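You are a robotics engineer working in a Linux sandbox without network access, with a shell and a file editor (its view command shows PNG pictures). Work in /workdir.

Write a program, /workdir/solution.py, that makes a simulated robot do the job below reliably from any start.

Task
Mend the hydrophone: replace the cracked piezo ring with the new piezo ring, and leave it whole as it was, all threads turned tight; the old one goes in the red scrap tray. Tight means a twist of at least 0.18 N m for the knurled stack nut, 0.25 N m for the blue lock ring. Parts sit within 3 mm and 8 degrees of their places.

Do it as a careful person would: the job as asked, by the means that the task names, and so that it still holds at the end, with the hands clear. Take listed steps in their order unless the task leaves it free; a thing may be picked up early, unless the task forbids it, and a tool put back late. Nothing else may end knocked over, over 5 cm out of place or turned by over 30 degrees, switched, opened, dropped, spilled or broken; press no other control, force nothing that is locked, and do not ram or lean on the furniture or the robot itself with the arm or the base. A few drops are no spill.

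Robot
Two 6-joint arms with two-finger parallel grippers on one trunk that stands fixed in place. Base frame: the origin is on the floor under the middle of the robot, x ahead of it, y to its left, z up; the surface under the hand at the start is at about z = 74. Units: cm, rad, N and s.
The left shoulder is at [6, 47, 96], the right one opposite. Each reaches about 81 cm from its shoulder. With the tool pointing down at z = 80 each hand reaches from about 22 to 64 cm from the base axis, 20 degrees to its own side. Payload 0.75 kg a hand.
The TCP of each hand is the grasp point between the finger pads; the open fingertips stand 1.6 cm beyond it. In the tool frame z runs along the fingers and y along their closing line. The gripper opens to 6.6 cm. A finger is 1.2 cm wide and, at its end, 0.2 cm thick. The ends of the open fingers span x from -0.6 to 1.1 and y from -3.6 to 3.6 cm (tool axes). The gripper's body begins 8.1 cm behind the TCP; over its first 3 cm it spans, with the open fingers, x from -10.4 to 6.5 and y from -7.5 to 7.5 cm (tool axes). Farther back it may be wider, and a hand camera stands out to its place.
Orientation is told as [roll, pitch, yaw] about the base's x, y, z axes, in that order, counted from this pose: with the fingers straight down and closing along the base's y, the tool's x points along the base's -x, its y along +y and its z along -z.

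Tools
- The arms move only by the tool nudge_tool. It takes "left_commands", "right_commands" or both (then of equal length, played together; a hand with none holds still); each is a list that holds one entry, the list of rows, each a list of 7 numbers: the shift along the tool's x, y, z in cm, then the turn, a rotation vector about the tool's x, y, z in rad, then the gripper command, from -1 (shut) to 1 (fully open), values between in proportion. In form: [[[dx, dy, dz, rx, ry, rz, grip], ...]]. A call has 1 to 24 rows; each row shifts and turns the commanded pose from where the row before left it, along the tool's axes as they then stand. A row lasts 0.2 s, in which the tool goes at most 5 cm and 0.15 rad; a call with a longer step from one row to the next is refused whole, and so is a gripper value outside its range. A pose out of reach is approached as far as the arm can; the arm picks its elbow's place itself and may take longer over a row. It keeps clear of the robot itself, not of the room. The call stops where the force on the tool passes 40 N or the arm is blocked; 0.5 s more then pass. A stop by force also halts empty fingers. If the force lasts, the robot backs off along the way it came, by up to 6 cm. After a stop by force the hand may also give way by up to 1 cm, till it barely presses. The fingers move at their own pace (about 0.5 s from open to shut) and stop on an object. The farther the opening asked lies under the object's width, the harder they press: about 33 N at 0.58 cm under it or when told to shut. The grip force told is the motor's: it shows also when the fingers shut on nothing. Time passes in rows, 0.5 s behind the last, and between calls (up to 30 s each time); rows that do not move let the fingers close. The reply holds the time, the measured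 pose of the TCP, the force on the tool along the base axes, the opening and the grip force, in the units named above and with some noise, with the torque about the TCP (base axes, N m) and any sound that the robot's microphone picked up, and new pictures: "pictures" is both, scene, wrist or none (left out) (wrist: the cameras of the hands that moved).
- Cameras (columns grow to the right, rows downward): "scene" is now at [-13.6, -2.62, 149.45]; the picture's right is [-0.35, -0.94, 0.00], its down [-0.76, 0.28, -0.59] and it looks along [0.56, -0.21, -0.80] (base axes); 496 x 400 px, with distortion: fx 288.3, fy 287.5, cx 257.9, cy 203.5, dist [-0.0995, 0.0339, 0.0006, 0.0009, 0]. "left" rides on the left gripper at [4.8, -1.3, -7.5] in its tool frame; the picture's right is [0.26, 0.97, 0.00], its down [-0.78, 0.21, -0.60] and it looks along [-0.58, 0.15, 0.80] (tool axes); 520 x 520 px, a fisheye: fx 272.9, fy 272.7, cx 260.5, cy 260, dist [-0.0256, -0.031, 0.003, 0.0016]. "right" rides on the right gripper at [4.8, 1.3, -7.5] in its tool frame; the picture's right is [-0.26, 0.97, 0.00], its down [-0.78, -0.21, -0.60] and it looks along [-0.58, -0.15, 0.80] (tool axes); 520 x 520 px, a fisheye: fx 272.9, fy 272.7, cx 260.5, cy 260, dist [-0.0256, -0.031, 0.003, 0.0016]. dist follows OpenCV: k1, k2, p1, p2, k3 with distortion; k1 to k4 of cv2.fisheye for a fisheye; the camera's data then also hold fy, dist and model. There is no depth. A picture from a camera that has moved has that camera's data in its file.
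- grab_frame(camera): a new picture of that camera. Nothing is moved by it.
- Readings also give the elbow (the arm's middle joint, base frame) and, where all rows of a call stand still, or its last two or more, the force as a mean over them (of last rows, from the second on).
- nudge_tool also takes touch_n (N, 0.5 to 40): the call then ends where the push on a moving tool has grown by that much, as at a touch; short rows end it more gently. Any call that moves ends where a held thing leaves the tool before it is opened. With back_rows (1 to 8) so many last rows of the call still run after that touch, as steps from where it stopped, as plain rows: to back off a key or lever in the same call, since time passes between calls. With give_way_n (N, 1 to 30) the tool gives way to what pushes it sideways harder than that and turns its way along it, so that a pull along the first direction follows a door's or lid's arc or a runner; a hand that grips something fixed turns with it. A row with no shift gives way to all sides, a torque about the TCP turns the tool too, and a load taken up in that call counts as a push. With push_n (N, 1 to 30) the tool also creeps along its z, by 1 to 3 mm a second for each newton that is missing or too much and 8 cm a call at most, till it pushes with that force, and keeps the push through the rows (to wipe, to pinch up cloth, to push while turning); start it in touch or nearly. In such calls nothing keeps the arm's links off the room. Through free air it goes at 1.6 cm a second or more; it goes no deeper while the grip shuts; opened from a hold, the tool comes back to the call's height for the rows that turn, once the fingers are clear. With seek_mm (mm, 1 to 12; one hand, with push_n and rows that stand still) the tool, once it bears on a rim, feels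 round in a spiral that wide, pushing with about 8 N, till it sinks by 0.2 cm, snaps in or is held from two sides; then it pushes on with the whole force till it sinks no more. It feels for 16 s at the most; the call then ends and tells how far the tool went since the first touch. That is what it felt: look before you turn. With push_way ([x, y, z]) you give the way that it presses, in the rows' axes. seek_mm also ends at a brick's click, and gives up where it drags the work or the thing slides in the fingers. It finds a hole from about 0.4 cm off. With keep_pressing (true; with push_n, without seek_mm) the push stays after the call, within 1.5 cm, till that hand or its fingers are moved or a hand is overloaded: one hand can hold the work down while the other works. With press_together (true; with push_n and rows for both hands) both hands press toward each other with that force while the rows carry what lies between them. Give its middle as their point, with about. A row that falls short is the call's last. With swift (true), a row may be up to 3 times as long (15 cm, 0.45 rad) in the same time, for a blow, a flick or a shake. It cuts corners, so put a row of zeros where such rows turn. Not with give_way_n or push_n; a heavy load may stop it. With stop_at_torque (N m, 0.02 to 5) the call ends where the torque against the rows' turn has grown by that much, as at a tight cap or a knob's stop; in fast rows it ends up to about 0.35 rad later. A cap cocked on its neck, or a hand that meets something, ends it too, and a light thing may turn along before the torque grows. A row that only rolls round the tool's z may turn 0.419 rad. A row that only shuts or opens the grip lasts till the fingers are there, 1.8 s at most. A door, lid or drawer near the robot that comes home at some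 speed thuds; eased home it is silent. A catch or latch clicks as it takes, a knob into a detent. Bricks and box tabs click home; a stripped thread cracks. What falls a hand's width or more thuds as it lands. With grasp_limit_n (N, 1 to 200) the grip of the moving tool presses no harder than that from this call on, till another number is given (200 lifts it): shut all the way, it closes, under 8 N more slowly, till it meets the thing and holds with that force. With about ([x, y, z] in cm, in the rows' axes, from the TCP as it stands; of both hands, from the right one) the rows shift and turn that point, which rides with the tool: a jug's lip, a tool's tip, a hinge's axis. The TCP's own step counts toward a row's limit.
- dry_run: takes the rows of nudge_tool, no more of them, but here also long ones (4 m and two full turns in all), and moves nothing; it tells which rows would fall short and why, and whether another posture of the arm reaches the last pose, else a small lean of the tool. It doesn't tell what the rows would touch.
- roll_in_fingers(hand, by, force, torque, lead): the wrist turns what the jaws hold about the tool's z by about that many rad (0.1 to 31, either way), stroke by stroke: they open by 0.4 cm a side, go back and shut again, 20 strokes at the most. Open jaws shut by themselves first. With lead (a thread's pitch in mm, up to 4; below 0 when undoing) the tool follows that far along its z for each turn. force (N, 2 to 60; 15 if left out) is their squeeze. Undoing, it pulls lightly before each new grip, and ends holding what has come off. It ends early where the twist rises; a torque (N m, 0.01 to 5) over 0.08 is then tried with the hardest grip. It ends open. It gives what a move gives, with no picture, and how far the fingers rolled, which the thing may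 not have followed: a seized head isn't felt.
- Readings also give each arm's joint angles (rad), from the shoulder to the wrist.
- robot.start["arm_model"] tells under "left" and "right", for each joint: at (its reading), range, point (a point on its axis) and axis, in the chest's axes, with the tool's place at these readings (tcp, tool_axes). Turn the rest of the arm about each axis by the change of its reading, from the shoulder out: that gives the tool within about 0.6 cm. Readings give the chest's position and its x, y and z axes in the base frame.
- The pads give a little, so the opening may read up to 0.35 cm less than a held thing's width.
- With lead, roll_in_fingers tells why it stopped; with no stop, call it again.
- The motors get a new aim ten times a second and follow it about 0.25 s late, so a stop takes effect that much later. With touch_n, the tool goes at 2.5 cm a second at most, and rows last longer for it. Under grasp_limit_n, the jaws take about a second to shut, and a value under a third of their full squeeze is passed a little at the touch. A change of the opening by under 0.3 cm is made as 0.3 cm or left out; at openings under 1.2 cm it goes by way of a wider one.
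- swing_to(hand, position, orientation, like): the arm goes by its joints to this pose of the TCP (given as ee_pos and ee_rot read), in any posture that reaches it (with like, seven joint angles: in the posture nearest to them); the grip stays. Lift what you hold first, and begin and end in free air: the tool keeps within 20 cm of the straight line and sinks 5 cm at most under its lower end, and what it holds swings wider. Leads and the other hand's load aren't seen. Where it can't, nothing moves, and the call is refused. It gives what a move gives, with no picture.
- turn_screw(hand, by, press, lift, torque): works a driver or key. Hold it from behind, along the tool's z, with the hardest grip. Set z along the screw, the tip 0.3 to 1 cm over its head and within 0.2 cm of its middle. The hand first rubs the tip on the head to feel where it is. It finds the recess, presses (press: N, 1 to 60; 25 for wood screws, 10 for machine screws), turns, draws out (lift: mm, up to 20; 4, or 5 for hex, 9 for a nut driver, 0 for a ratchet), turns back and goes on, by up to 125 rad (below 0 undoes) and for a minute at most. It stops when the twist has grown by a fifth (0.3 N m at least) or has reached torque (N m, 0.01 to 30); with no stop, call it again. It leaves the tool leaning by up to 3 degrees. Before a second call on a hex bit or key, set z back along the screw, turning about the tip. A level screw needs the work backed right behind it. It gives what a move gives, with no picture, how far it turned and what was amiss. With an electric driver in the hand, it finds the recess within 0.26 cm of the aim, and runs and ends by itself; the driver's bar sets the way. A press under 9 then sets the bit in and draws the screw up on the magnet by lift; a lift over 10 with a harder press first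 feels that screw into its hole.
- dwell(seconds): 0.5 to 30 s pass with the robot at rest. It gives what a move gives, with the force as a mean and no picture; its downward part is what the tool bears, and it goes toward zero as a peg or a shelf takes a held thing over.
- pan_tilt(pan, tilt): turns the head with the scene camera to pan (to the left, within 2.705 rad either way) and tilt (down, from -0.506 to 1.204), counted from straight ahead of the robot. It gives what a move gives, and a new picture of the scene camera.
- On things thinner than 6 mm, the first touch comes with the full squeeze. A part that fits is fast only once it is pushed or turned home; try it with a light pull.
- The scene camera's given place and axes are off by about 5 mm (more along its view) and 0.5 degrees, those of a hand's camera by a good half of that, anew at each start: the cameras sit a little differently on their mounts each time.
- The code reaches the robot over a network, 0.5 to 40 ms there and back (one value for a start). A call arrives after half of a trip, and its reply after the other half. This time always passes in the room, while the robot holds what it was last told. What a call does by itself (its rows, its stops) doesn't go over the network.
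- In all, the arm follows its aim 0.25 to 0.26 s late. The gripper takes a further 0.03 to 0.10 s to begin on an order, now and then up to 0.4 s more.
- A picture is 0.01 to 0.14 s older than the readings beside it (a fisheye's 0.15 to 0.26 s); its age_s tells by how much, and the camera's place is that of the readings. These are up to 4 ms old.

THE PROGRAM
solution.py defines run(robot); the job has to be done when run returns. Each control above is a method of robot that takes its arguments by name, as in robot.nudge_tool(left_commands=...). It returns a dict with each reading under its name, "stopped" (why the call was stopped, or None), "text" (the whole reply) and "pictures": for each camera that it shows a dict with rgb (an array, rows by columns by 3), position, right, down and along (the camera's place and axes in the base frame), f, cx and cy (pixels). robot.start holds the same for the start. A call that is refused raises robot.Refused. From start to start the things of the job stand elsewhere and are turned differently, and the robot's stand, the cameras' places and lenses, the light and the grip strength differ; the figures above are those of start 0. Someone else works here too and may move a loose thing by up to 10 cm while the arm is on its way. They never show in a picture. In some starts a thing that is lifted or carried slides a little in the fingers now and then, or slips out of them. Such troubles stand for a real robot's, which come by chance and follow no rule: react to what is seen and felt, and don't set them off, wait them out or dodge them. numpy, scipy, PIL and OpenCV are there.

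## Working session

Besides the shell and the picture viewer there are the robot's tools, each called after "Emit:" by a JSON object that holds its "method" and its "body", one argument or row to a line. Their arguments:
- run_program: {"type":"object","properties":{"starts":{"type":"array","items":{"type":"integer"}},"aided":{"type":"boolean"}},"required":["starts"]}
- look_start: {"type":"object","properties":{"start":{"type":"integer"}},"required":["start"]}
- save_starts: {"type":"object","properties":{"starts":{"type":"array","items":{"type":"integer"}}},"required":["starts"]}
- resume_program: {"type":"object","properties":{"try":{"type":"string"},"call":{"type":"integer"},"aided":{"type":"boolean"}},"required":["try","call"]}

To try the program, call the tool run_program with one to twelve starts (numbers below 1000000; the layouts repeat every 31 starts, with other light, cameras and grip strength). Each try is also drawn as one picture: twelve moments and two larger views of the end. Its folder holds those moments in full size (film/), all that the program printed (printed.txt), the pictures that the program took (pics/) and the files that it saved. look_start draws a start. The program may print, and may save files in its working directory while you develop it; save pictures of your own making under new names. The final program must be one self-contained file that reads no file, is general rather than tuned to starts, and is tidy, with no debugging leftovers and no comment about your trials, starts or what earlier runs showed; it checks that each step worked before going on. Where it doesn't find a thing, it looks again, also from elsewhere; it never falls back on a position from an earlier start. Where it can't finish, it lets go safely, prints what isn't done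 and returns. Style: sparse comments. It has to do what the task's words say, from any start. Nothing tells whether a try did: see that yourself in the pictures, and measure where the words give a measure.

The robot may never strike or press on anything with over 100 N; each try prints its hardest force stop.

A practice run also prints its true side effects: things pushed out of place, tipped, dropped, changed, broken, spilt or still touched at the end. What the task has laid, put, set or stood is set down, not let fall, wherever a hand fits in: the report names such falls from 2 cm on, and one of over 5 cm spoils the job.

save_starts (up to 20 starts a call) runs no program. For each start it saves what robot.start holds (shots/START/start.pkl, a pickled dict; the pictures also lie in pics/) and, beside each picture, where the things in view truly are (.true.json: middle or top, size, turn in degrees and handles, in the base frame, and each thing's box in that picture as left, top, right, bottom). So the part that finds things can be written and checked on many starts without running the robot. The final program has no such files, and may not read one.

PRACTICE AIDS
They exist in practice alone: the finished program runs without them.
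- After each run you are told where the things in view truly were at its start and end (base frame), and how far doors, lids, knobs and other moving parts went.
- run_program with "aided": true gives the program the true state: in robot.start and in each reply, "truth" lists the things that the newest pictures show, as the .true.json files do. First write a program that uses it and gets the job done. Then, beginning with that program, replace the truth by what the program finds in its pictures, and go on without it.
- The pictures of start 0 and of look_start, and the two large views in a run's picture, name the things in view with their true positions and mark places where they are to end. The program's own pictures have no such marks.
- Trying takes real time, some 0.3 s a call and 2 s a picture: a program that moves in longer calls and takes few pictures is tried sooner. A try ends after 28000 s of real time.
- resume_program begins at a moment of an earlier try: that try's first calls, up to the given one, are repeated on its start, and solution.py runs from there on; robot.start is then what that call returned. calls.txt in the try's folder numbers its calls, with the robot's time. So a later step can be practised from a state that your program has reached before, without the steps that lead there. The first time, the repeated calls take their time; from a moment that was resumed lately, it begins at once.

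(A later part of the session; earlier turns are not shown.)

```bash
cd /workdir; cat src/j_job.py src/k_job.py
```

```text
HEAD_LOOKS = [(0., 0.93), (-0.3, 0.85), (0.2, 1.05)]
# Looks at the cage for calibration: height over it, turn of the hand, distance in front of it.
FIRST_LOOKS = [(7, 0, 0), (7, 1.2, 0), (11, 0.5, 4), (8, -0.5, 3), (6, -1.2, 0)]
ROUND_LOOKS = [(4.5, -2.7, 0), (4.5, -1.35, 0), (10, -0.4, 3), (4.5, 0, 0), (4.5, 1.35, 0), (4.5, 2.7, 0)]
# The same for the holder: height, turn, distance, lean.
SIDE_LOOKS = [(8, 0, 9, 0.55), (4, 0.3, 7, 0.7), (4, -0.3, 7, 0.6), (6, 0.1, 12, 0.9), (3, 0, 6, 0.77)]


class Bench:
    """Where things are, and how the arms get about between them."""

    def __init__(self, robot):
        self.link = Link(robot)
        self.arms = [Arm(self.link, side) for side in ('left', 'right')]
        self.stack, self.new = hydrophone(), piezo('new piezo ring', None)
        self.lying = []
        self.mat = self.tray = self.foot = self.gland = self.worker = self.holder = self.way = self.parallax = None
        self.holding = False

    def things(self, but=None):
        blocks = body_blocks(self.foot, self.gland) + tray_walls(self.tray)
        if self.holding:
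            blocks += hand_blocks(*hold_pose(self.foot, self.way), 1.2)
        return blocks + [part.block() for part in self.lying if part is not but and part.foot is not None]

    def blocks(self, back=0., but=None):
        return surroundings(self.mat, back) + self.things(but)

    def rise(self, arm):
        if arm.p[2] < CRUISE - 0.7:
            arm.follow(arm.ascent(CRUISE))

    def go_home(self, arm):
        arm.go(at((30, 40 * np.sign(arm.kin.shoulder[1])), TABLE + 28), tool(0), CRUISE)

    def go(self, arm, p, R, level=CRUISE):
        """The other arm makes way, unless it holds the hydrophone."""
        for other in self.arms:
            if other is not arm and not (self.holding and other is self.holder):
                self.go_home(other)
        arm.go(p, R, level)

    def unhold(self):
        if self.holding:
            arm = self.holder
            self.go_home(self.worker)
            arm.relax()
            arm.open(HOLD_OPENING)
            arm.shift(arm.p - 4.5 * arm.R[:, 2], step=1.5)
            self.holding = False
            self.go_home(arm)

    def nearest_arm(self, point):
        free = [arm for arm in self.arms if not (self.holding and arm is self.holder)]
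        return min(free, key=lambda arm: gap(arm.kin.shoulder, point) + 25 * (not arm.sights))

    def look_at(self, point, height=17.):
        """A view of a place on the bench, from as nearly above it as an arm gets."""
        arm = self.nearest_arm(point)
        for lean in rad(np.arange(0, 61, 10)):
            R = tool(arm.facing(point), lean)
            p = at(point, TABLE) - height / np.cos(lean) * R[:, 2]
            path = np.linspace(at(arm.p, p[2]), p, 12)
            if self.holding and clearance(*hand_balls(path, R, OPENING), self.blocks()).min() < 1.5:
                continue
            if arm.reaches(p, R):
                self.rise(arm)
                arm.opening = OPENING
                self.go(arm, p, R, p[2] if self.holding else CRUISE)
                return arm.look()
        return None

    def searching(self, *hints):
        """Views of these places, then of the whole mat."""
        places = [at((x, y), TABLE) for x in (38, 56) for y in np.linspace(self.mat.right + 9, self.mat.left - 9, 3)]
        if self.holding:
            yield from filter(None, map(self.look_at, hints))
            self.unhold()
        yield from filter(None, map(self.look_at, [*hints, *sorted(places, key=lambda place: gap(place, hints[0]))]))

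    def survey(self):
        """The mat, the hydrophone and the tray, roughly, from the head; gives that view."""
        for arm in self.arms:
            self.go_home(arm)
        for pan, tilt in HEAD_LOOKS:
            view = View(self.link.call('pan_tilt', pan=pan, tilt=tilt)['pictures']['scene'])
            mat = find_mat(view)
            foot, tray = (find_cage(view, mat), find_tray(view, mat)) if mat else (None, None)
            if foot is not None and tray:
                self.mat, self.foot, self.tray = mat, foot, tray
                return view
        raise Trouble('the hydrophone and the scrap tray are not both in sight')

    def see_tray(self):
        for view in self.searching(self.tray.middle, self.tray.middle):
            tray = find_tray(view, self.mat)
            if tray and gap(tray.middle, self.tray.middle) < 3.5:
                self.tray = tray
                return
            self.tray = tray or self.tray
        raise Trouble('the scrap tray is not in sight')

    def spot_in(self, view, part):
        """Find a part that lies somewhere in this view; true if it is there."""
        known = self.things(part) + [tray_block(self.tray)] * (part.lost is None)
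        places = find_strays(view, self.mat, known, part is self.new)[:5]
        if part.lost is not None:
            places += [self.foot + (3.2 + part.radius) * heading(a) for a in np.arange(10) * TURN / 10]
        fits = [locate(view, part.shape, place, 1.5, 0.8) for place in places if gap(place, view.p) < 45]
        fits = [fit for fit in fits if fit and fit.score > 0.45 and clearance(fit.foot[None], 0.8, known) > 0]
        if fits:
            part.foot, part.lost = at(max(fits, key=lambda fit: fit.score).foot, TABLE), None
        return bool(fits)

    def seek(self, part, *hints):
        if not any(self.spot_in(view, part) for view in self.searching(*hints)):
            raise Trouble(f'the {part.name} is not in sight')

    def notice_moved(self, view, load):
        """True if a lying part that should show in the view, past the hand's load, is found elsewhere in it."""
        for part in self.lying:
            top = part.foot + part.height * UP
            sight = np.linspace(top, view.p, 60)
            rim = top + part.radius * np.array([heading(a) for a in range(7)])
            if view.sees(rim).all() and norm(sight - load, axis=1).min() > 3.5:
                if clearance(sight, 0.7, self.things(part)) > 0 and not locate(view, part.shape, part.foot, 1., 0.8):
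                    if self.spot_in(view, part):
                        return True
        return False

    def calibrate(self, arm, poses):
        """Look at the cage from these poses and fit the arm to what it saw; gives the hydrophone's foot, or None."""
        views, foot, before, arm.opening = [], None, arm.offset, OPENING
        for p, R in poses:
            self.go(arm, p, R)
            views.append(arm.look())
        if not arm.sights:
            fit_mount(arm, views)
        arm.sights.append([])
        for wide in (True, False, False):
            arm.sights[-1] = []
            for view in map(arm.posed, views):
                guess = find_cage(view, self.mat) if wide else foot
                fit = guess is not None and locate(view, WHOLE, guess, *((3, 1.6, 0.14) if wide else (0.8, 0.6, 0.04)))
                if fit:
                    arm.sights[-1].append((view.motors, (fit.foot + WHOLE.top * fit.axis - view.p) @ view.R))
            if len(arm.sights[-1]) < 3:
                break
            foot, misses = fit_joints(arm)
            if not wide and (misses < 2).sum() >= max(4, len(views) - 1):
                return foot, [arm.posed(view) for view in views]
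        arm.sights.pop()
        arm.offset = before
        return None, views

    def calibrate_from_above(self, arm, looks):
        for _ in range(3):
            poses, facing = [], arm.facing(self.foot)
            for height, turn, distance in looks:
                p, R = self.foot + (WHOLE.top + height) * UP - distance * heading(facing + turn), tool(facing + turn)
                nearer = (p - back * heading(facing) for back in range(40))
                poses.append((next(p for p in nearer if arm.reaches(p, R)), R))
            foot, views = self.calibrate(arm, poses)
            if foot is not None:
                self.foot = foot
                return views
            tray = self.tray
            self.survey()
            self.tray = tray
        raise Trouble('the hydrophone could not be measured')

    def side_poses(self):
        poses = [(self.foot + (WHOLE.top + height) * UP - distance * heading(self.way + turn),
                  flipped(self.way + turn, lean)) for height, turn, distance, lean in SIDE_LOOKS]
        return [(p, R) for p, R in poses
                if self.holder.reaches(p, R) and clearance(*hand_balls(p, R, OPENING), self.blocks()) > 2]

    def see_hydrophone(self, arm):
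        """Renew the place of the hydrophone, whatever is left on it, from a new view; gives that view."""
        view, tall = arm.look(), self.stack and self.stack[-1].height > 2
        shape, seat = (self.stack[-1].shape, self.stack[-1].seat) if tall else (flange(self.stack), 0.)
        fit = locate(view, shape, self.foot + seat * UP, 2.5, 0.5)
        if not fit or fit.score < 0.45:
            raise Trouble('the hydrophone is not where it was')
        self.foot = at(standing(view, shape, fit, TABLE + seat), TABLE)
        return view

    def see_gland(self):
        """The way that the cable gland points, or None."""
        self.worker.opening = OPENING
        self.go(self.worker, self.foot + (WHOLE.top + 3) * UP - 2 * heading(self.way), tool(self.way))
        return find_gland([self.see_hydrophone(self.worker)], self.foot)

    def calibrate_holder(self):
        """Fit the holder to looks from its side, and turn its frame into line with the worker's."""
        arm = self.holder
        foot = self.calibrate(arm, self.side_poses())[0]
        if foot is None or gap(foot, self.foot) > 4.5:
            raise Trouble('the holding hand could not measure the hydrophone')
        turn = arm.facing(self.foot) - arm.facing(foot)
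        arm.offset[0] += turn
        self.parallax = arm.kin.shoulder + rotation(turn * UP) @ (foot - arm.kin.shoulder) - self.foot

    def find_all(self):
        scene = self.survey()
        hints = find_strays(scene, self.mat, body_blocks(self.foot) + [tray_block(self.tray)], True)
        self.calibrate_from_above(self.nearest_arm(self.foot), FIRST_LOOKS)
        self.see_tray()
        self.seek(self.new, *hints[:3], self.foot)
        self.lying = [self.new]


GLAND_WIDTHS = (0.98, 1.7)


class Handling(Bench):
    """Moving the whole hydrophone and loose parts."""

    def __init__(self, robot):
        super().__init__(robot)
        self.plan = self.origin = self.held = None
        self.turned = 0.

    def take_body(self, arm, R):
        """Take the whole hydrophone by its lock ring; gives the way from its foot to the fingertips."""
        arm.opening = OPENING
        self.go(arm, self.foot + (WHOLE.top + 3.5) * UP, R)
        self.see_hydrophone(arm)
        p = self.foot + RING_THREAD.level * UP + 0.3 * R[:, 2] * [1, 1, 0]
        arm.settle(p + 8.5 * UP, R, 0.4)
        arm.shift(p + 1.5 * UP, R, 2.)
        arm.settle(p, R, 0.3, tries=3)
        if not arm.grip(200, *RING_THREAD.widths):
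            raise Trouble('the hydrophone could not be gripped')
        return p - self.foot

    def let_body_go(self, arm, hold):
        self.foot = at(arm.p - hold, TABLE)
        arm.relax()
        arm.open()
        self.rise(arm)

    def drag(self, arm, route):
        blocks = surroundings(self.mat, max(p[0] for p in route) + 5)
        points = [at(p, TABLE + RING_THREAD.level) for p in route]
        choices = [tool(arm.facing(route[1]) + swing, lean) for lean in LEANS for swing in rad([0, 20, -20, 40, -40])]
        R = next((R for R in choices if clearance(*hand_balls(points, R, OPENING), blocks).min() > 0.5
                  and all(arm.reaches(p, R, CRUISE + 1.5) for p in points)), None)
        if R is None:
            raise Trouble('the hydrophone is out of reach')
        hold = self.take_body(arm, R)
        way = arm.line(route[1] + hold, R, 0.6)
        arm.follow(way + arm.line(route[2] + hold, R, 0.6, way[-1]))
        self.let_body_go(arm, hold)

    def swivel(self, by):
        arm, yaw = self.worker, self.worker.facing(self.foot) - by / 2
        hold = self.take_body(arm, tool(yaw))
        arm.follow(arm.orbit(self.foot + hold, yaw, by, 0.13))
        self.turned = wrap(self.turned + by)
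        self.let_body_go(arm, hold)

    def choose_station(self):
        while True:
            self.plan = make_plan(self.arms, self.mat, self.foot, self.tray, self.new.foot)
            self.worker, self.holder, self.way = self.plan.worker, self.plan.holder, self.plan.heading
            if self.plan.mover.sights:
                break
            self.calibrate_from_above(self.plan.mover, FIRST_LOOKS)
        self.origin = self.foot if self.origin is None else self.origin
        for part, spot in zip([*self.stack[::-1], self.new], self.plan.spots):
            part.spot = spot

    def bring_to_station(self):
        """Slide the hydrophone to where both hands reach it, with its cable gland toward the holder."""
        arm, station = self.worker, self.plan.station
        if gap(self.foot, station) > 0.7:
            self.drag(self.plan.mover, self.plan.route)
        looks = ROUND_LOOKS if arm.sights else FIRST_LOOKS[1:] + ROUND_LOOKS
        gland = find_gland(self.calibrate_from_above(arm, looks), self.foot)
        for again in range(4):
            if gap(self.foot, station) > (1.7 if again else 1.3):
                self.drag(arm, np.linspace(self.foot, station, 3))
            elif gland is not None and abs(wrap(self.way + np.pi - gland)) > 0.09:
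                self.swivel(wrap(self.way + np.pi - gland))
            else:
                break
            gland = self.see_gland()
        if gland is None or abs(wrap(self.way + np.pi - gland)) > 0.15 or gap(self.foot, station) > 2:
            raise Trouble('the hydrophone does not stand as planned')
        self.gland, self.way = gland, wrap(gland + np.pi)
        self.calibrate_holder()

    def stage(self, part):
        """Bring a part over if the working hand could not get it while the other one holds the hydrophone."""
        holder = hand_blocks(*hold_pose(self.foot, self.way), HOLD_OPENING)
        blocks = self.blocks(part.foot[0] + 3, part) + holder
        if best_pose(self.worker, part.foot + part.grip, 0., blocks, part.opening)[0] < 1.2:
            self.carry(part, self.free_spot(part))

    def put_back(self):
        """Return the hydrophone to where it stood."""
        if abs(self.turned) > 0.25:
            self.swivel(-self.turned)
        route = drag_route(self.foot, self.origin, [tray_block(self.tray)])
        if route and gap(self.foot, self.origin) > 2:
            self.drag(self.plan.mover, route)

    def hold(self):
        """Pinch the cable gland, so that the body can neither turn nor lift."""
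        if self.holder.width < GLAND_WIDTHS[0]:
            self.unhold()
        for _ in range(4):
            if self.holding:
                return
            for part in self.lying[:]:
                if clearance(*hand_balls(*hold_pose(self.foot, self.way), HOLD_OPENING), [part.block()]) < 1:
                    self.carry(part, self.free_spot(part))
            gland = self.see_gland()
            if gland is not None and abs(wrap(gland - self.gland)) < 0.7:
                self.gland, self.way = gland, wrap(gland + np.pi)
            self.pinch()
        if not self.holding:
            raise Trouble('the cable gland could not be gripped')

    def pinch(self):
        arm, foot = self.holder, self.foot + self.parallax
        p, R = hold_pose(foot, self.way)
        arm.opening = HOLD_OPENING
        self.go(arm, p - 4.5 * R[:, 2], R)
        for slack in (0.3, 0.35, 0.5):
            arm.settle(p - 2 * R[:, 2], R, 0.2)
            arm.settle(p, R, 0.25, tries=3)
            if norm(arm.p - p) < slack:
                self.holding = arm.grip(200, *GLAND_WIDTHS)
                break
        arm.least_width = -1.
        arm.relax()
        if not self.holding:
            arm.open(HOLD_OPENING)
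            arm.shift(p - 4.5 * R[:, 2], R)

    def grasp(self, arm, part, R):
        """Shut the fingers on a part that has just been seen."""
        p = part.foot + part.grip + 0.4 * R[:, 2] * [1, 1, 0]
        within = np.array([0.22, 0.22, 0.1 + 0.1 * min(part.height, 2)])
        for slack in (1, 1.3, 1.8):
            if slack > 1 or arm.p[2] > part.foot[2] + part.height:
                arm.settle(at(p, part.foot[2] + part.height + 0.6), R, 0.35, 2.5, tries=3)
            arm.settle(p, R, within, tries=3)
            if norm((arm.p - p) / within) < slack:
                break
        else:
            raise Trouble(f'the fingers do not come to rest at the {part.name}')
        if not arm.grip(part.force, part.width - 0.3, part.width + 0.3):
            arm.open(part.opening)
            return False
        part.hang, self.held = (part.foot - arm.p) @ arm.R * [1, 0, 1], (arm, part)
        return True

    def let_go(self):
        arm, part = self.held
        arm.open(part.opening)
        self.held = None

    def pick(self, arm, part, R):
        """Take a lying part; false if it is not there."""
        arm.opening = part.opening
        for side in (2.2, 1.):
            self.go(arm, part.foot + (part.height + 3.5) * UP, R)
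            view = arm.look()
            fit = locate(view, part.shape, part.foot, side, 0.8)
            if not fit:
                return False
            off, part.foot = norm(fit.foot - part.foot), standing(view, part.shape, fit, TABLE, 0.3)
            if off < 1.2:
                break
        if not self.grasp(arm, part, R):
            return False
        self.lying.remove(part)
        return True

    def bring(self, foot, R):
        """Take the held part over everything else to where its foot is at this point."""
        arm, part = self.held
        self.go(arm, foot - R @ part.hang, R, CRUISE - 0.5 - part.hang @ R[2])

    def lay(self, spot, R):
        arm, part = self.held
        p = spot - R @ part.hang
        self.bring(spot + (1.5 + part.skirt) * UP, R)
        arm.settle(p + (1.5 + part.skirt) * UP, R, 0.5)
        arm.shift(p - 0.3 * UP, R, 0.6)
        part.foot = at(arm.p + arm.R @ part.hang, spot[2])
        self.let_go()
        self.lying.append(part)

    def free_spot(self, part):
        """The part's own spot, or the nearest place that will do if something has got there."""
        blocks = self.blocks(but=part) + [tray_block(self.tray)] + hand_blocks(*hold_pose(self.foot, self.way), 1.2)
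        places = part.spot + np.array([(x, y, 0) for x in range(-30, 31, 2) for y in range(-30, 31, 2)])
        places = places[over_mat(self.mat, places, 2) & (clearance(places[:, None], part.radius, blocks) > 1.3)
                        & (norm((places - self.worker.kin.shoulder)[:, :2], axis=1) < 56.5)]
        for place in sorted(places, key=lambda place: gap(place, part.spot)):
            if best_pose(self.worker, place + part.grip, 0., blocks, part.opening)[0] > 0.3:
                return place
        raise Trouble(f'there is no room for the {part.name}')

    def passage(self, part, *points):
        """An arm and its orientations to take a part between points, or (None, None)."""
        arms = [self.worker] if self.holding else [self.worker, self.holder]
        blocks = self.blocks(max(p[0] + (8 if p[2] > TABLE else 3) for p in points), part)
        return best_poses(arms, [p + part.grip for p in points], blocks, part.opening)

    def relay(self, part, spot):
        """A free place from which the other arm can take the part on."""
        places = np.array([at((x, y), TABLE) for x in np.arange(26, 52, 2.) for y in np.arange(-20, 21, 2.)])
        blocks = self.blocks(but=part) + [tray_block(self.tray)]
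        places = places[over_mat(self.mat, places, 4) & (clearance(places[:, None], 3, blocks) > 1.5)]
        for place in sorted(places, key=lambda p: max(gap(p, arm.kin.shoulder) for arm in self.arms)):
            if self.passage(part, part.foot, place)[0] and self.passage(part, place, spot)[0]:
                return place
        raise Trouble(f'the {part.name} cannot be handed over')

    def carry(self, part, spot):
        for _ in range(5):
            goal, (arm, poses) = spot, self.passage(part, part.foot, spot)
            if not arm and self.holding:
                self.unhold()
                continue
            if not arm:
                goal = self.relay(part, spot)
                arm, poses = self.passage(part, part.foot, goal)
            if not self.pick(arm, part, poses[0]):
                self.seek(part, part.foot)
                continue
            self.lay(goal, poses[1])
            if goal is spot:
                return
        raise Trouble(f'the {part.name} could not be moved')

    def park(self, part):
        """Lay down the part that the upright working hand holds."""
        for _ in range(3):
            spot = self.free_spot(part)
            R = best_pose(self.worker, spot + part.grip, 0., self.blocks(), part.opening)[1]
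            if not self.lying:
                break
            self.bring(at(spot, CRUISE - 0.5), R)
            if not self.notice_moved(self.worker.look(), self.worker.p + R @ (part.hang + part.height / 2 * DOWN[2])):
                break
        self.lay(spot, R)

    def fetch(self, part):
        """Take a lying part in the upright working hand."""
        for _ in range(5):
            self.hold()
            R = best_pose(self.worker, part.foot + part.grip, 0., self.blocks(but=part), part.opening)[1]
            if R is None:
                self.carry(part, self.free_spot(part))
            elif self.pick(self.worker, part, R):
                return
            else:
                self.seek(part, part.foot)
        raise Trouble(f'the {part.name} could not be picked up')
```

```bash
cd /workdir; cat src/l_job.py src/m_job.py src/n_main.py
```

```text
class Turning(Handling):
    """Working the threads of the nut and the lock ring."""

    def __init__(self, robot):
        super().__init__(robot)
        self.idle_twists = [0.15]

    @property
    def square(self):
        """The yaw at which the working hand is clear of the holding one at any height."""
        ahead = self.worker.facing(self.foot)
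        return ahead + wrap(self.way + np.pi - ahead)

    @property
    def yaw(self):
        ahead = self.worker.facing(self.foot)
        return ahead + wrap(bearing(-self.worker.R[:, 0]) - ahead)

    def window(self, thread):
        middle, half = (self.square, 0.55) if thread is RING_THREAD else (self.worker.facing(self.foot), 2.5)
        return middle - half, middle + half

    def turn(self, part, way, **options):
        """Follow a way whose last stretch turns the part; true if it is stopped."""
        reply = self.worker.follow(way, may_stop='stop_at_torque' in options, **options)
        if not part.thread.widths[0] < self.worker.width < part.thread.widths[1]:
            raise Trouble(f'the {part.name} slipped while it was turned')
        return bool(reply['stopped'])

    def stroke(self, part, first, last, step, **options):
        """Take hold of a threaded part with the hand at one yaw and turn it to another; true if it is stopped."""
        arm, thread, yaw = self.worker, part.thread, self.yaw
        p = self.foot + (thread.level + thread.pitch * np.clip(part.undone, 0, thread.turns)) * UP
        arm.opening, arm.least_width = min(OPENING, thread.widths[1] + 1.2), -1.
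        if arm.p[2] > p[2] + 1:
            arm.settle(p + (2 if thread is RING_THREAD else 1.2) * UP, tool(yaw), 0.3, 2.)
            arm.settle(p, tool(yaw), 0.3, tries=3)
        starting = last < first and part.undone > thread.turns - 0.6
        back = arm.orbit(p, yaw, first - yaw, 0.42)
        forth = arm.orbit(p - 0.4 * starting * UP, first, last - first, step, thread.pitch * (last - first) / TURN,
                          back[-1])
        if thread is RING_THREAD and not options and norm(arm.p - p) < 0.45:
            stopped = self.turn(part, [*back, back[-1], 0., *forth], swift=True, grasp_limit_n=200)
        else:
            arm.follow(back, swift=True)
            arm.settle(p, tool(first), np.array([0.25, 0.25, 0.25 if part.undone > 2 else 0.17]), tries=3)
            if not arm.grip(200, *thread.widths):
                raise Trouble(f'the {part.name} could not be gripped to turn it')
            stopped = self.turn(part, forth, swift=step > 0.14, **options)
        part.undone += (self.yaw - first) / TURN
        return stopped

    def unscrew(self, part, turns):
        first, last = self.window(part.thread)
        count = int(np.ceil(turns * TURN / (last - first)))
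        for _ in range(count):
            self.stroke(part, last - turns * TURN / count, last, 0.13 if part.undone < 0.1 else 0.38)

    def twist(self, part):
        """Turn the gripped part on by little steps; true if it takes its twist on top of the wrist's friction."""
        arm, twists = self.worker, []
        p, yaw = arm.p, self.yaw
        for by in 0.03 * np.arange(1, 15):
            self.turn(part, arm.line(p, tool(yaw - by), 1.))
            twists = [*twists[-1:], arm.twist - np.median(self.idle_twists)]
            if len(twists) > 1 and min(twists) > part.thread.twist + 0.1 or by > 0.15 and max(twists) < 0.07:
                break
        part.undone += (self.yaw - yaw) / TURN
        return np.mean(twists) > part.thread.twist + 0.03

    def tighten(self, part):
        """Run the thread down till it is tight. One that is tight far too soon, or never, is askew."""
        last, first = self.window(part.thread)
        stops = 0
        while part.undone > -1.5 and stops < 4:
            near = part.undone < (first - last) / TURN + 0.2
            if not self.stroke(part, first, last, 0.13 if near else 0.33, stop_at_torque=0.1):
                self.idle_twists.append(self.worker.twist)
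            elif not self.twist(part):
                stops += 1
            elif part.undone > 1.3:
                break
            else:
                part.undone = 0.
                self.worker.open(min(OPENING, part.thread.widths[1] + 1.2))
                return
        part.undone, part.askew = 0., True
        raise Trouble(f'the {part.name} does not get tight where it should')


AIM = np.array([0.12, 0.12, 0.3])


class Assembly(Turning):
    """Taking the hydrophone apart and putting it together again."""

    def see_top(self, part):
        """Look at the hydrophone from above; true if the part sits on top of it."""
        arm, level = self.worker, TABLE + part.seat
        arm.opening = max(arm.opening, part.opening)
        for height, turn in ((2.5, 0), (4, 0.5), (3, -0.5)):
            p = self.foot + (max(STUD_TOP, part.seat + part.height) + height) * UP
            self.go(arm, p, tool(self.square + turn))
            view = arm.look()
            fit = locate(view, part.shape, at(self.foot, level), 1.5 if turn else 1., 0.8 if part.thread else 0.4)
            if fit and -0.45 < fit.foot[2] - level < (1.1 if part.undone or part.askew else 0.5):
                part.foot = standing(view, part.shape, fit, level, 0.45)
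                self.foot = at(part.foot, TABLE)
                return True
        return False

    def comes_up(self, pull):
        """Pull on what is gripped, by aiming that far above it; true if it gives."""
        arm, p = self.worker, self.worker.p
        reply = arm.shift(p + pull * UP, step=0.4)
        if arm.p[2] - p[2] > 0.45 * pull or reply.get('heard') == 'pop':
            return True
        arm.relax()
        return False

    def lift_clear(self, part):
        arm, top = self.worker, TABLE + (CAP_TOP if part.shape is CAGE else STUD_TOP)
        level = max(top + 1 + part.skirt + part.hang[2], arm.p[2] + 0.5)
        arm.shift(at(self.foot, level) - arm.R @ part.hang * [1, 1, 0], step=0.8)

    def take_off(self, part):
        if part not in self.stack:
            return
        self.hold()
        arm = self.worker
        if not self.see_top(part):
            raise Trouble(f'the {part.name} is not in sight')
        if part.thread:
            self.unscrew(part, max(0.7, part.thread.turns + 0.35 - part.undone))
        if part.thread is NUT_THREAD:
            part.hang, self.held = part.grip, (arm, part)
        else:
            if part.thread:
                arm.open()
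                arm.shift(self.foot + (WHOLE.top - 1) * UP, tool(self.square))
            if not self.grasp(arm, part, tool(self.square)):
                raise Trouble(f'the {part.name} could not be gripped')
        if not any(map(self.comes_up, (2., 2.7, 3.3) if part.shape is CAP else (1.3,))):
            raise Trouble(f'the {part.name} does not come off')
        self.stack.remove(part)
        part.askew = False
        self.lift_clear(part)
        self.park(part)

    def find_cracked(self):
        """The cracked ring is the darker of the two, seen from the side by both hands."""
        arm, rings, contrast = self.worker, (self.stack[0], self.stack[2]), 0.
        self.hold()
        if not self.see_top(self.stack[-1]):
            raise Trouble('the stack is not in sight')
        self.go(arm, self.foot + (STUD_TOP + 2.5) * UP - 3.5 * heading(self.square), tool(self.square))
        for view, foot in ((arm.look(), self.foot), (self.holder.look(), self.foot + self.parallax)):
            side = foot + 1.42 * np.array([heading(bearing(view.p - foot) + a) for a in np.linspace(-0.8, 0.8, 17)])
            X = np.array([side + (ring.seat + 0.6) * UP for ring in rings])
            seen = view.sees(X).all(0)
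            if seen.sum() > 5:
                lower, upper = np.median(view.sample(view.image, view.project(X[:, seen])).mean(-1), 1)
                contrast += np.log((lower + 5) / (upper + 5))
        if abs(contrast) < 0.15:
            raise Trouble('the two piezo rings look alike')
        return rings[int(contrast > 0)]

    def line_up(self, part):
        """See the held part beside the hydrophone's top; gives that top and the pose that sets the part upright."""
        arm, tall = self.worker, part.height > 2
        shape, seat = (self.stack[-1].shape, self.stack[-1].seat) if tall else (flange(self.stack), 0.)
        level = max(STUD_TOP, seat + shape.top)
        inward = np.sign(self.square - arm.facing(self.foot))
        for turn in np.arange(0.45 * tall, 1.5, 0.3):
            yaw = self.window(part.thread)[1] if part.thread is NUT_THREAD else self.square + inward * turn
            beside = self.foot + (level + 1.8 + part.skirt) * UP + (part.radius + 1.8) * heading(yaw)
            if arm.reaches(at(beside, CRUISE) + part.grip, tool(yaw)):
                break
        self.bring(beside, tool(yaw))
        view, axis = arm.look(), UP
        foot = arm.p + arm.R @ part.hang
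        held = locate(view, part.shape, foot, 0.6, 0.4, 0.12)
        base = locate(view, shape, self.foot + seat * UP, 0.8, 0.3)
        if held:
            lean = held.axis - UP
            axis = unit(UP + lean * max(0, 1 - 0.1 / (part.height * norm(lean) + 1e-6)))
            foot = standing(view, part.shape, held, foot[2], 0.35) + part.height * (UP - axis)
            part.hang = (foot - arm.p) @ arm.R
        if base:
            self.foot = at(standing(view, shape, base, TABLE + seat), TABLE)
        return self.foot + level * UP, upright(axis).T @ arm.R

    def wiggle(self, p, R, radius):
        """Bear down at p while spiralling outward, so that a hole that was just missed is found."""
        arm, p = self.worker, p - 0.2 * UP
        way = arm.line(p, R, 0.3)
        for r in radius * np.sqrt(np.linspace(0, 1, int(300 * radius ** 2))[1:]):
            way += arm.line(p + r * heading(r * TURN / 0.11), R, 1., way[-1])
        arm.follow(arm.pressing(way, 3.5))

    def lower(self, part, top, R):
        """Let the held part down from the hydrophone's top; gives how far above its seat it ends."""
        arm, stride = self.worker, 0.7
        seated = at(top, TABLE + part.seat) - R @ part.hang
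        above = top[2] + part.skirt - TABLE - part.seat
        arm.settle(seated + (above + 0.5) * UP, R, AIM, tries=3)
        while above > 0.3:
            aim = max(above - stride, -0.5)
            arm.shift(seated + aim * UP, R, 0.4)
            above, stride = arm.p[2] - seated[2], 1.3
            if above > max(aim + 0.45, 0.3):
                self.wiggle(seated + above * UP, R, 0.3)
                if arm.p[2] - seated[2] > above - 0.25:
                    break
                seated, above = at(arm.p, seated[2]), arm.p[2] - seated[2]
        return arm.p[2] - seated[2]

    def press_home(self):
        """Push what is gripped down firmly; true if it then stands a light pull."""
        arm = self.worker
        for force in (27, 33):
            p, R = arm.p, arm.R
            for depth in np.arange(1.6, 5, 0.6):
                if arm.shift(p - depth * UP, R, 0.5, may_stop=True)['stopped'] or arm.push > force:
                    break
            arm.shift(arm.p, R, 1.)
            if not self.comes_up(0.5):
                return True
        return False

    def start_nut(self, part, top, R):
        """Find the stud with the nut and give it its first stroke; true if it then stands a pull."""
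        arm = self.worker
        last, first = self.window(part.thread)
        p = top - R @ part.hang
        arm.settle(p + 0.5 * UP, R, 0.75 * AIM)
        self.wiggle(p - 0.1 * UP, R, 0.27)
        way = arm.orbit(at((p + arm.p) / 2, arm.p[2] - 0.15), first, last - first, 0.25, -0.08)
        self.turn(part, arm.pressing(way, 2), swift=True, stop_at_torque=0.15)
        part.undone += (self.yaw - first) / TURN
        return not self.comes_up(1.1)

    def set_on(self, part):
        """Fetch a part and seat it, or start it on its thread."""
        self.fetch(part)
        for _ in range(4):
            top, R = self.line_up(part)
            part.undone = part.thread.turns if part.thread else 0.
            if part.thread is NUT_THREAD:
                seated = self.start_nut(part, top, R)
            elif part.shape is CAP:
                seated = self.lower(part, top, R) < 1 and self.press_home()
            else:
                seated = self.lower(part, top, R) < 0.45
            if seated:
                self.stack.append(part)
                self.let_go()
                return
            self.lift_clear(part)
        raise Trouble(f'the {part.name} does not go on')

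    def put_on(self, part):
        if part.askew:
            self.take_off(part)
        if part not in self.stack:
            self.set_on(part)
        else:
            self.hold()
            if not self.see_top(part):
                self.lose(part, self.foot)
                raise Trouble(f'the {part.name} has fallen off')
        if part.thread:
            self.tighten(part)
        if not self.see_top(part):
            raise Trouble(f'the {part.name} does not sit in its place')

    def lose(self, part, place):
        if part in self.stack:
            self.stack.remove(part)
        part.foot, part.lost, part.askew = None, place, False
        self.lying.append(part)

    def scrap(self, part):
        self.see_tray()
        self.carry(part, self.tray.middle + 0.4 * UP)
        view = self.look_at(part.foot)
        tray, fit = find_tray(view, self.mat) or self.tray, locate(view, part.shape, part.foot, 2., 0.8)
        if not fit or clearance(at(fit.foot, TABLE)[None], 0, [tray_block(tray)]) > 0:
            raise Trouble(f'the {part.name} does not lie in the tray')


class Job(Assembly):
    """The steps in their order, each tried again if it fails."""

    def __init__(self, robot):
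        super().__init__(robot)
        self.parts, self.cracked = self.stack[:], None
        self.undone = ['the new piezo ring is not fitted', 'the hydrophone is not closed and tight',
                       'the cracked ring is not in the scrap tray']

    def set_up(self):
        self.unhold()
        self.lying, self.gland = [], None
        self.find_all()
        self.choose_station()
        self.bring_to_station()
        self.stage(self.new)
        self.hold()

    def free_hands(self):
        """Lay down what is carried and lift the hands clear; gives a part that has slipped out, and where."""
        arm, part = self.held or (None, None)
        place = arm and arm.p
        if part and part not in self.stack and arm.width > part.width - 0.6:
            if gap(arm.p, self.foot) < 1.5 and not self.comes_up(1.3):
                self.stack.append(part)
                part.askew = not part.thread
            else:
                arm.shift(arm.p + max(0.5, CRUISE - arm.p[2] - part.hang @ arm.R[2]) * UP, step=1.)
                self.park(part) if arm is self.worker else self.lay(part.foot, arm.R)
            part = None
        self.held = None
        for arm in self.arms:
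            if not (self.holding and arm is self.holder):
                arm.relax()
                arm.open(min(OPENING, max(arm.opening, arm.width + 1.7)))
                self.rise(arm)
        return part, place

    def recover(self, trouble):
        """Empty the hands, let the hydrophone stand up straight, and find what has been dropped."""
        part, place = self.free_hands()
        if not isinstance(trouble, Dropped):
            self.unhold()
        if part and gap(place, self.foot) < 2 and part.seat:
            part.askew = True
            if not self.see_top(part):
                self.lose(part, place)
            elif part not in self.stack:
                self.stack.append(part)
        elif part:
            self.lose(part, place)
        for part in self.lying:
            if part.foot is None:
                self.seek(part, part.lost)

    def attempt(self, step, *arguments):
        last = None
        for _ in range(6):
            try:
                if last:
                    print(f'Trying again: {last}.')
                    self.recover(last)
                return step(*arguments)
            except Trouble as trouble:
                last = trouble
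        raise last

    def open_up(self):
        for part in self.parts[:-3:-1]:
            self.attempt(self.take_off, part)
        self.cracked = self.attempt(self.find_cracked)
        self.new.seat = self.cracked.seat
        for part in self.stack[self.stack.index(self.cracked):][::-1]:
            self.attempt(self.take_off, part)

    def close_up(self):
        self.attempt(self.put_on, self.new)
        self.undone.pop(0)
        for part in self.parts[self.parts.index(self.cracked) + 1:]:
            self.attempt(self.put_on, part)
        self.undone.pop(0)

    def clear_away(self):
        self.attempt(self.unhold)
        self.attempt(self.scrap, self.cracked)
        self.undone.pop(0)
        self.attempt(self.put_back)

    def withdraw(self):
        for step in (self.free_hands, self.unhold, *(partial(self.go_home, arm) for arm in self.arms)):
            try:
                step()
            except Trouble as trouble:
                print(f'While letting go: {trouble}.')


def run(robot):
    job = Job(robot)
    try:
        job.attempt(job.set_up)
        job.open_up()
        job.close_up()
        job.clear_away()
    except Exception as trouble:
        print(f'Stopped: {trouble}.')
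    job.withdraw()
    print('Not done: ' + '; '.join(job.undone) + '.' if job.undone else 'The hydrophone is mended.')
```

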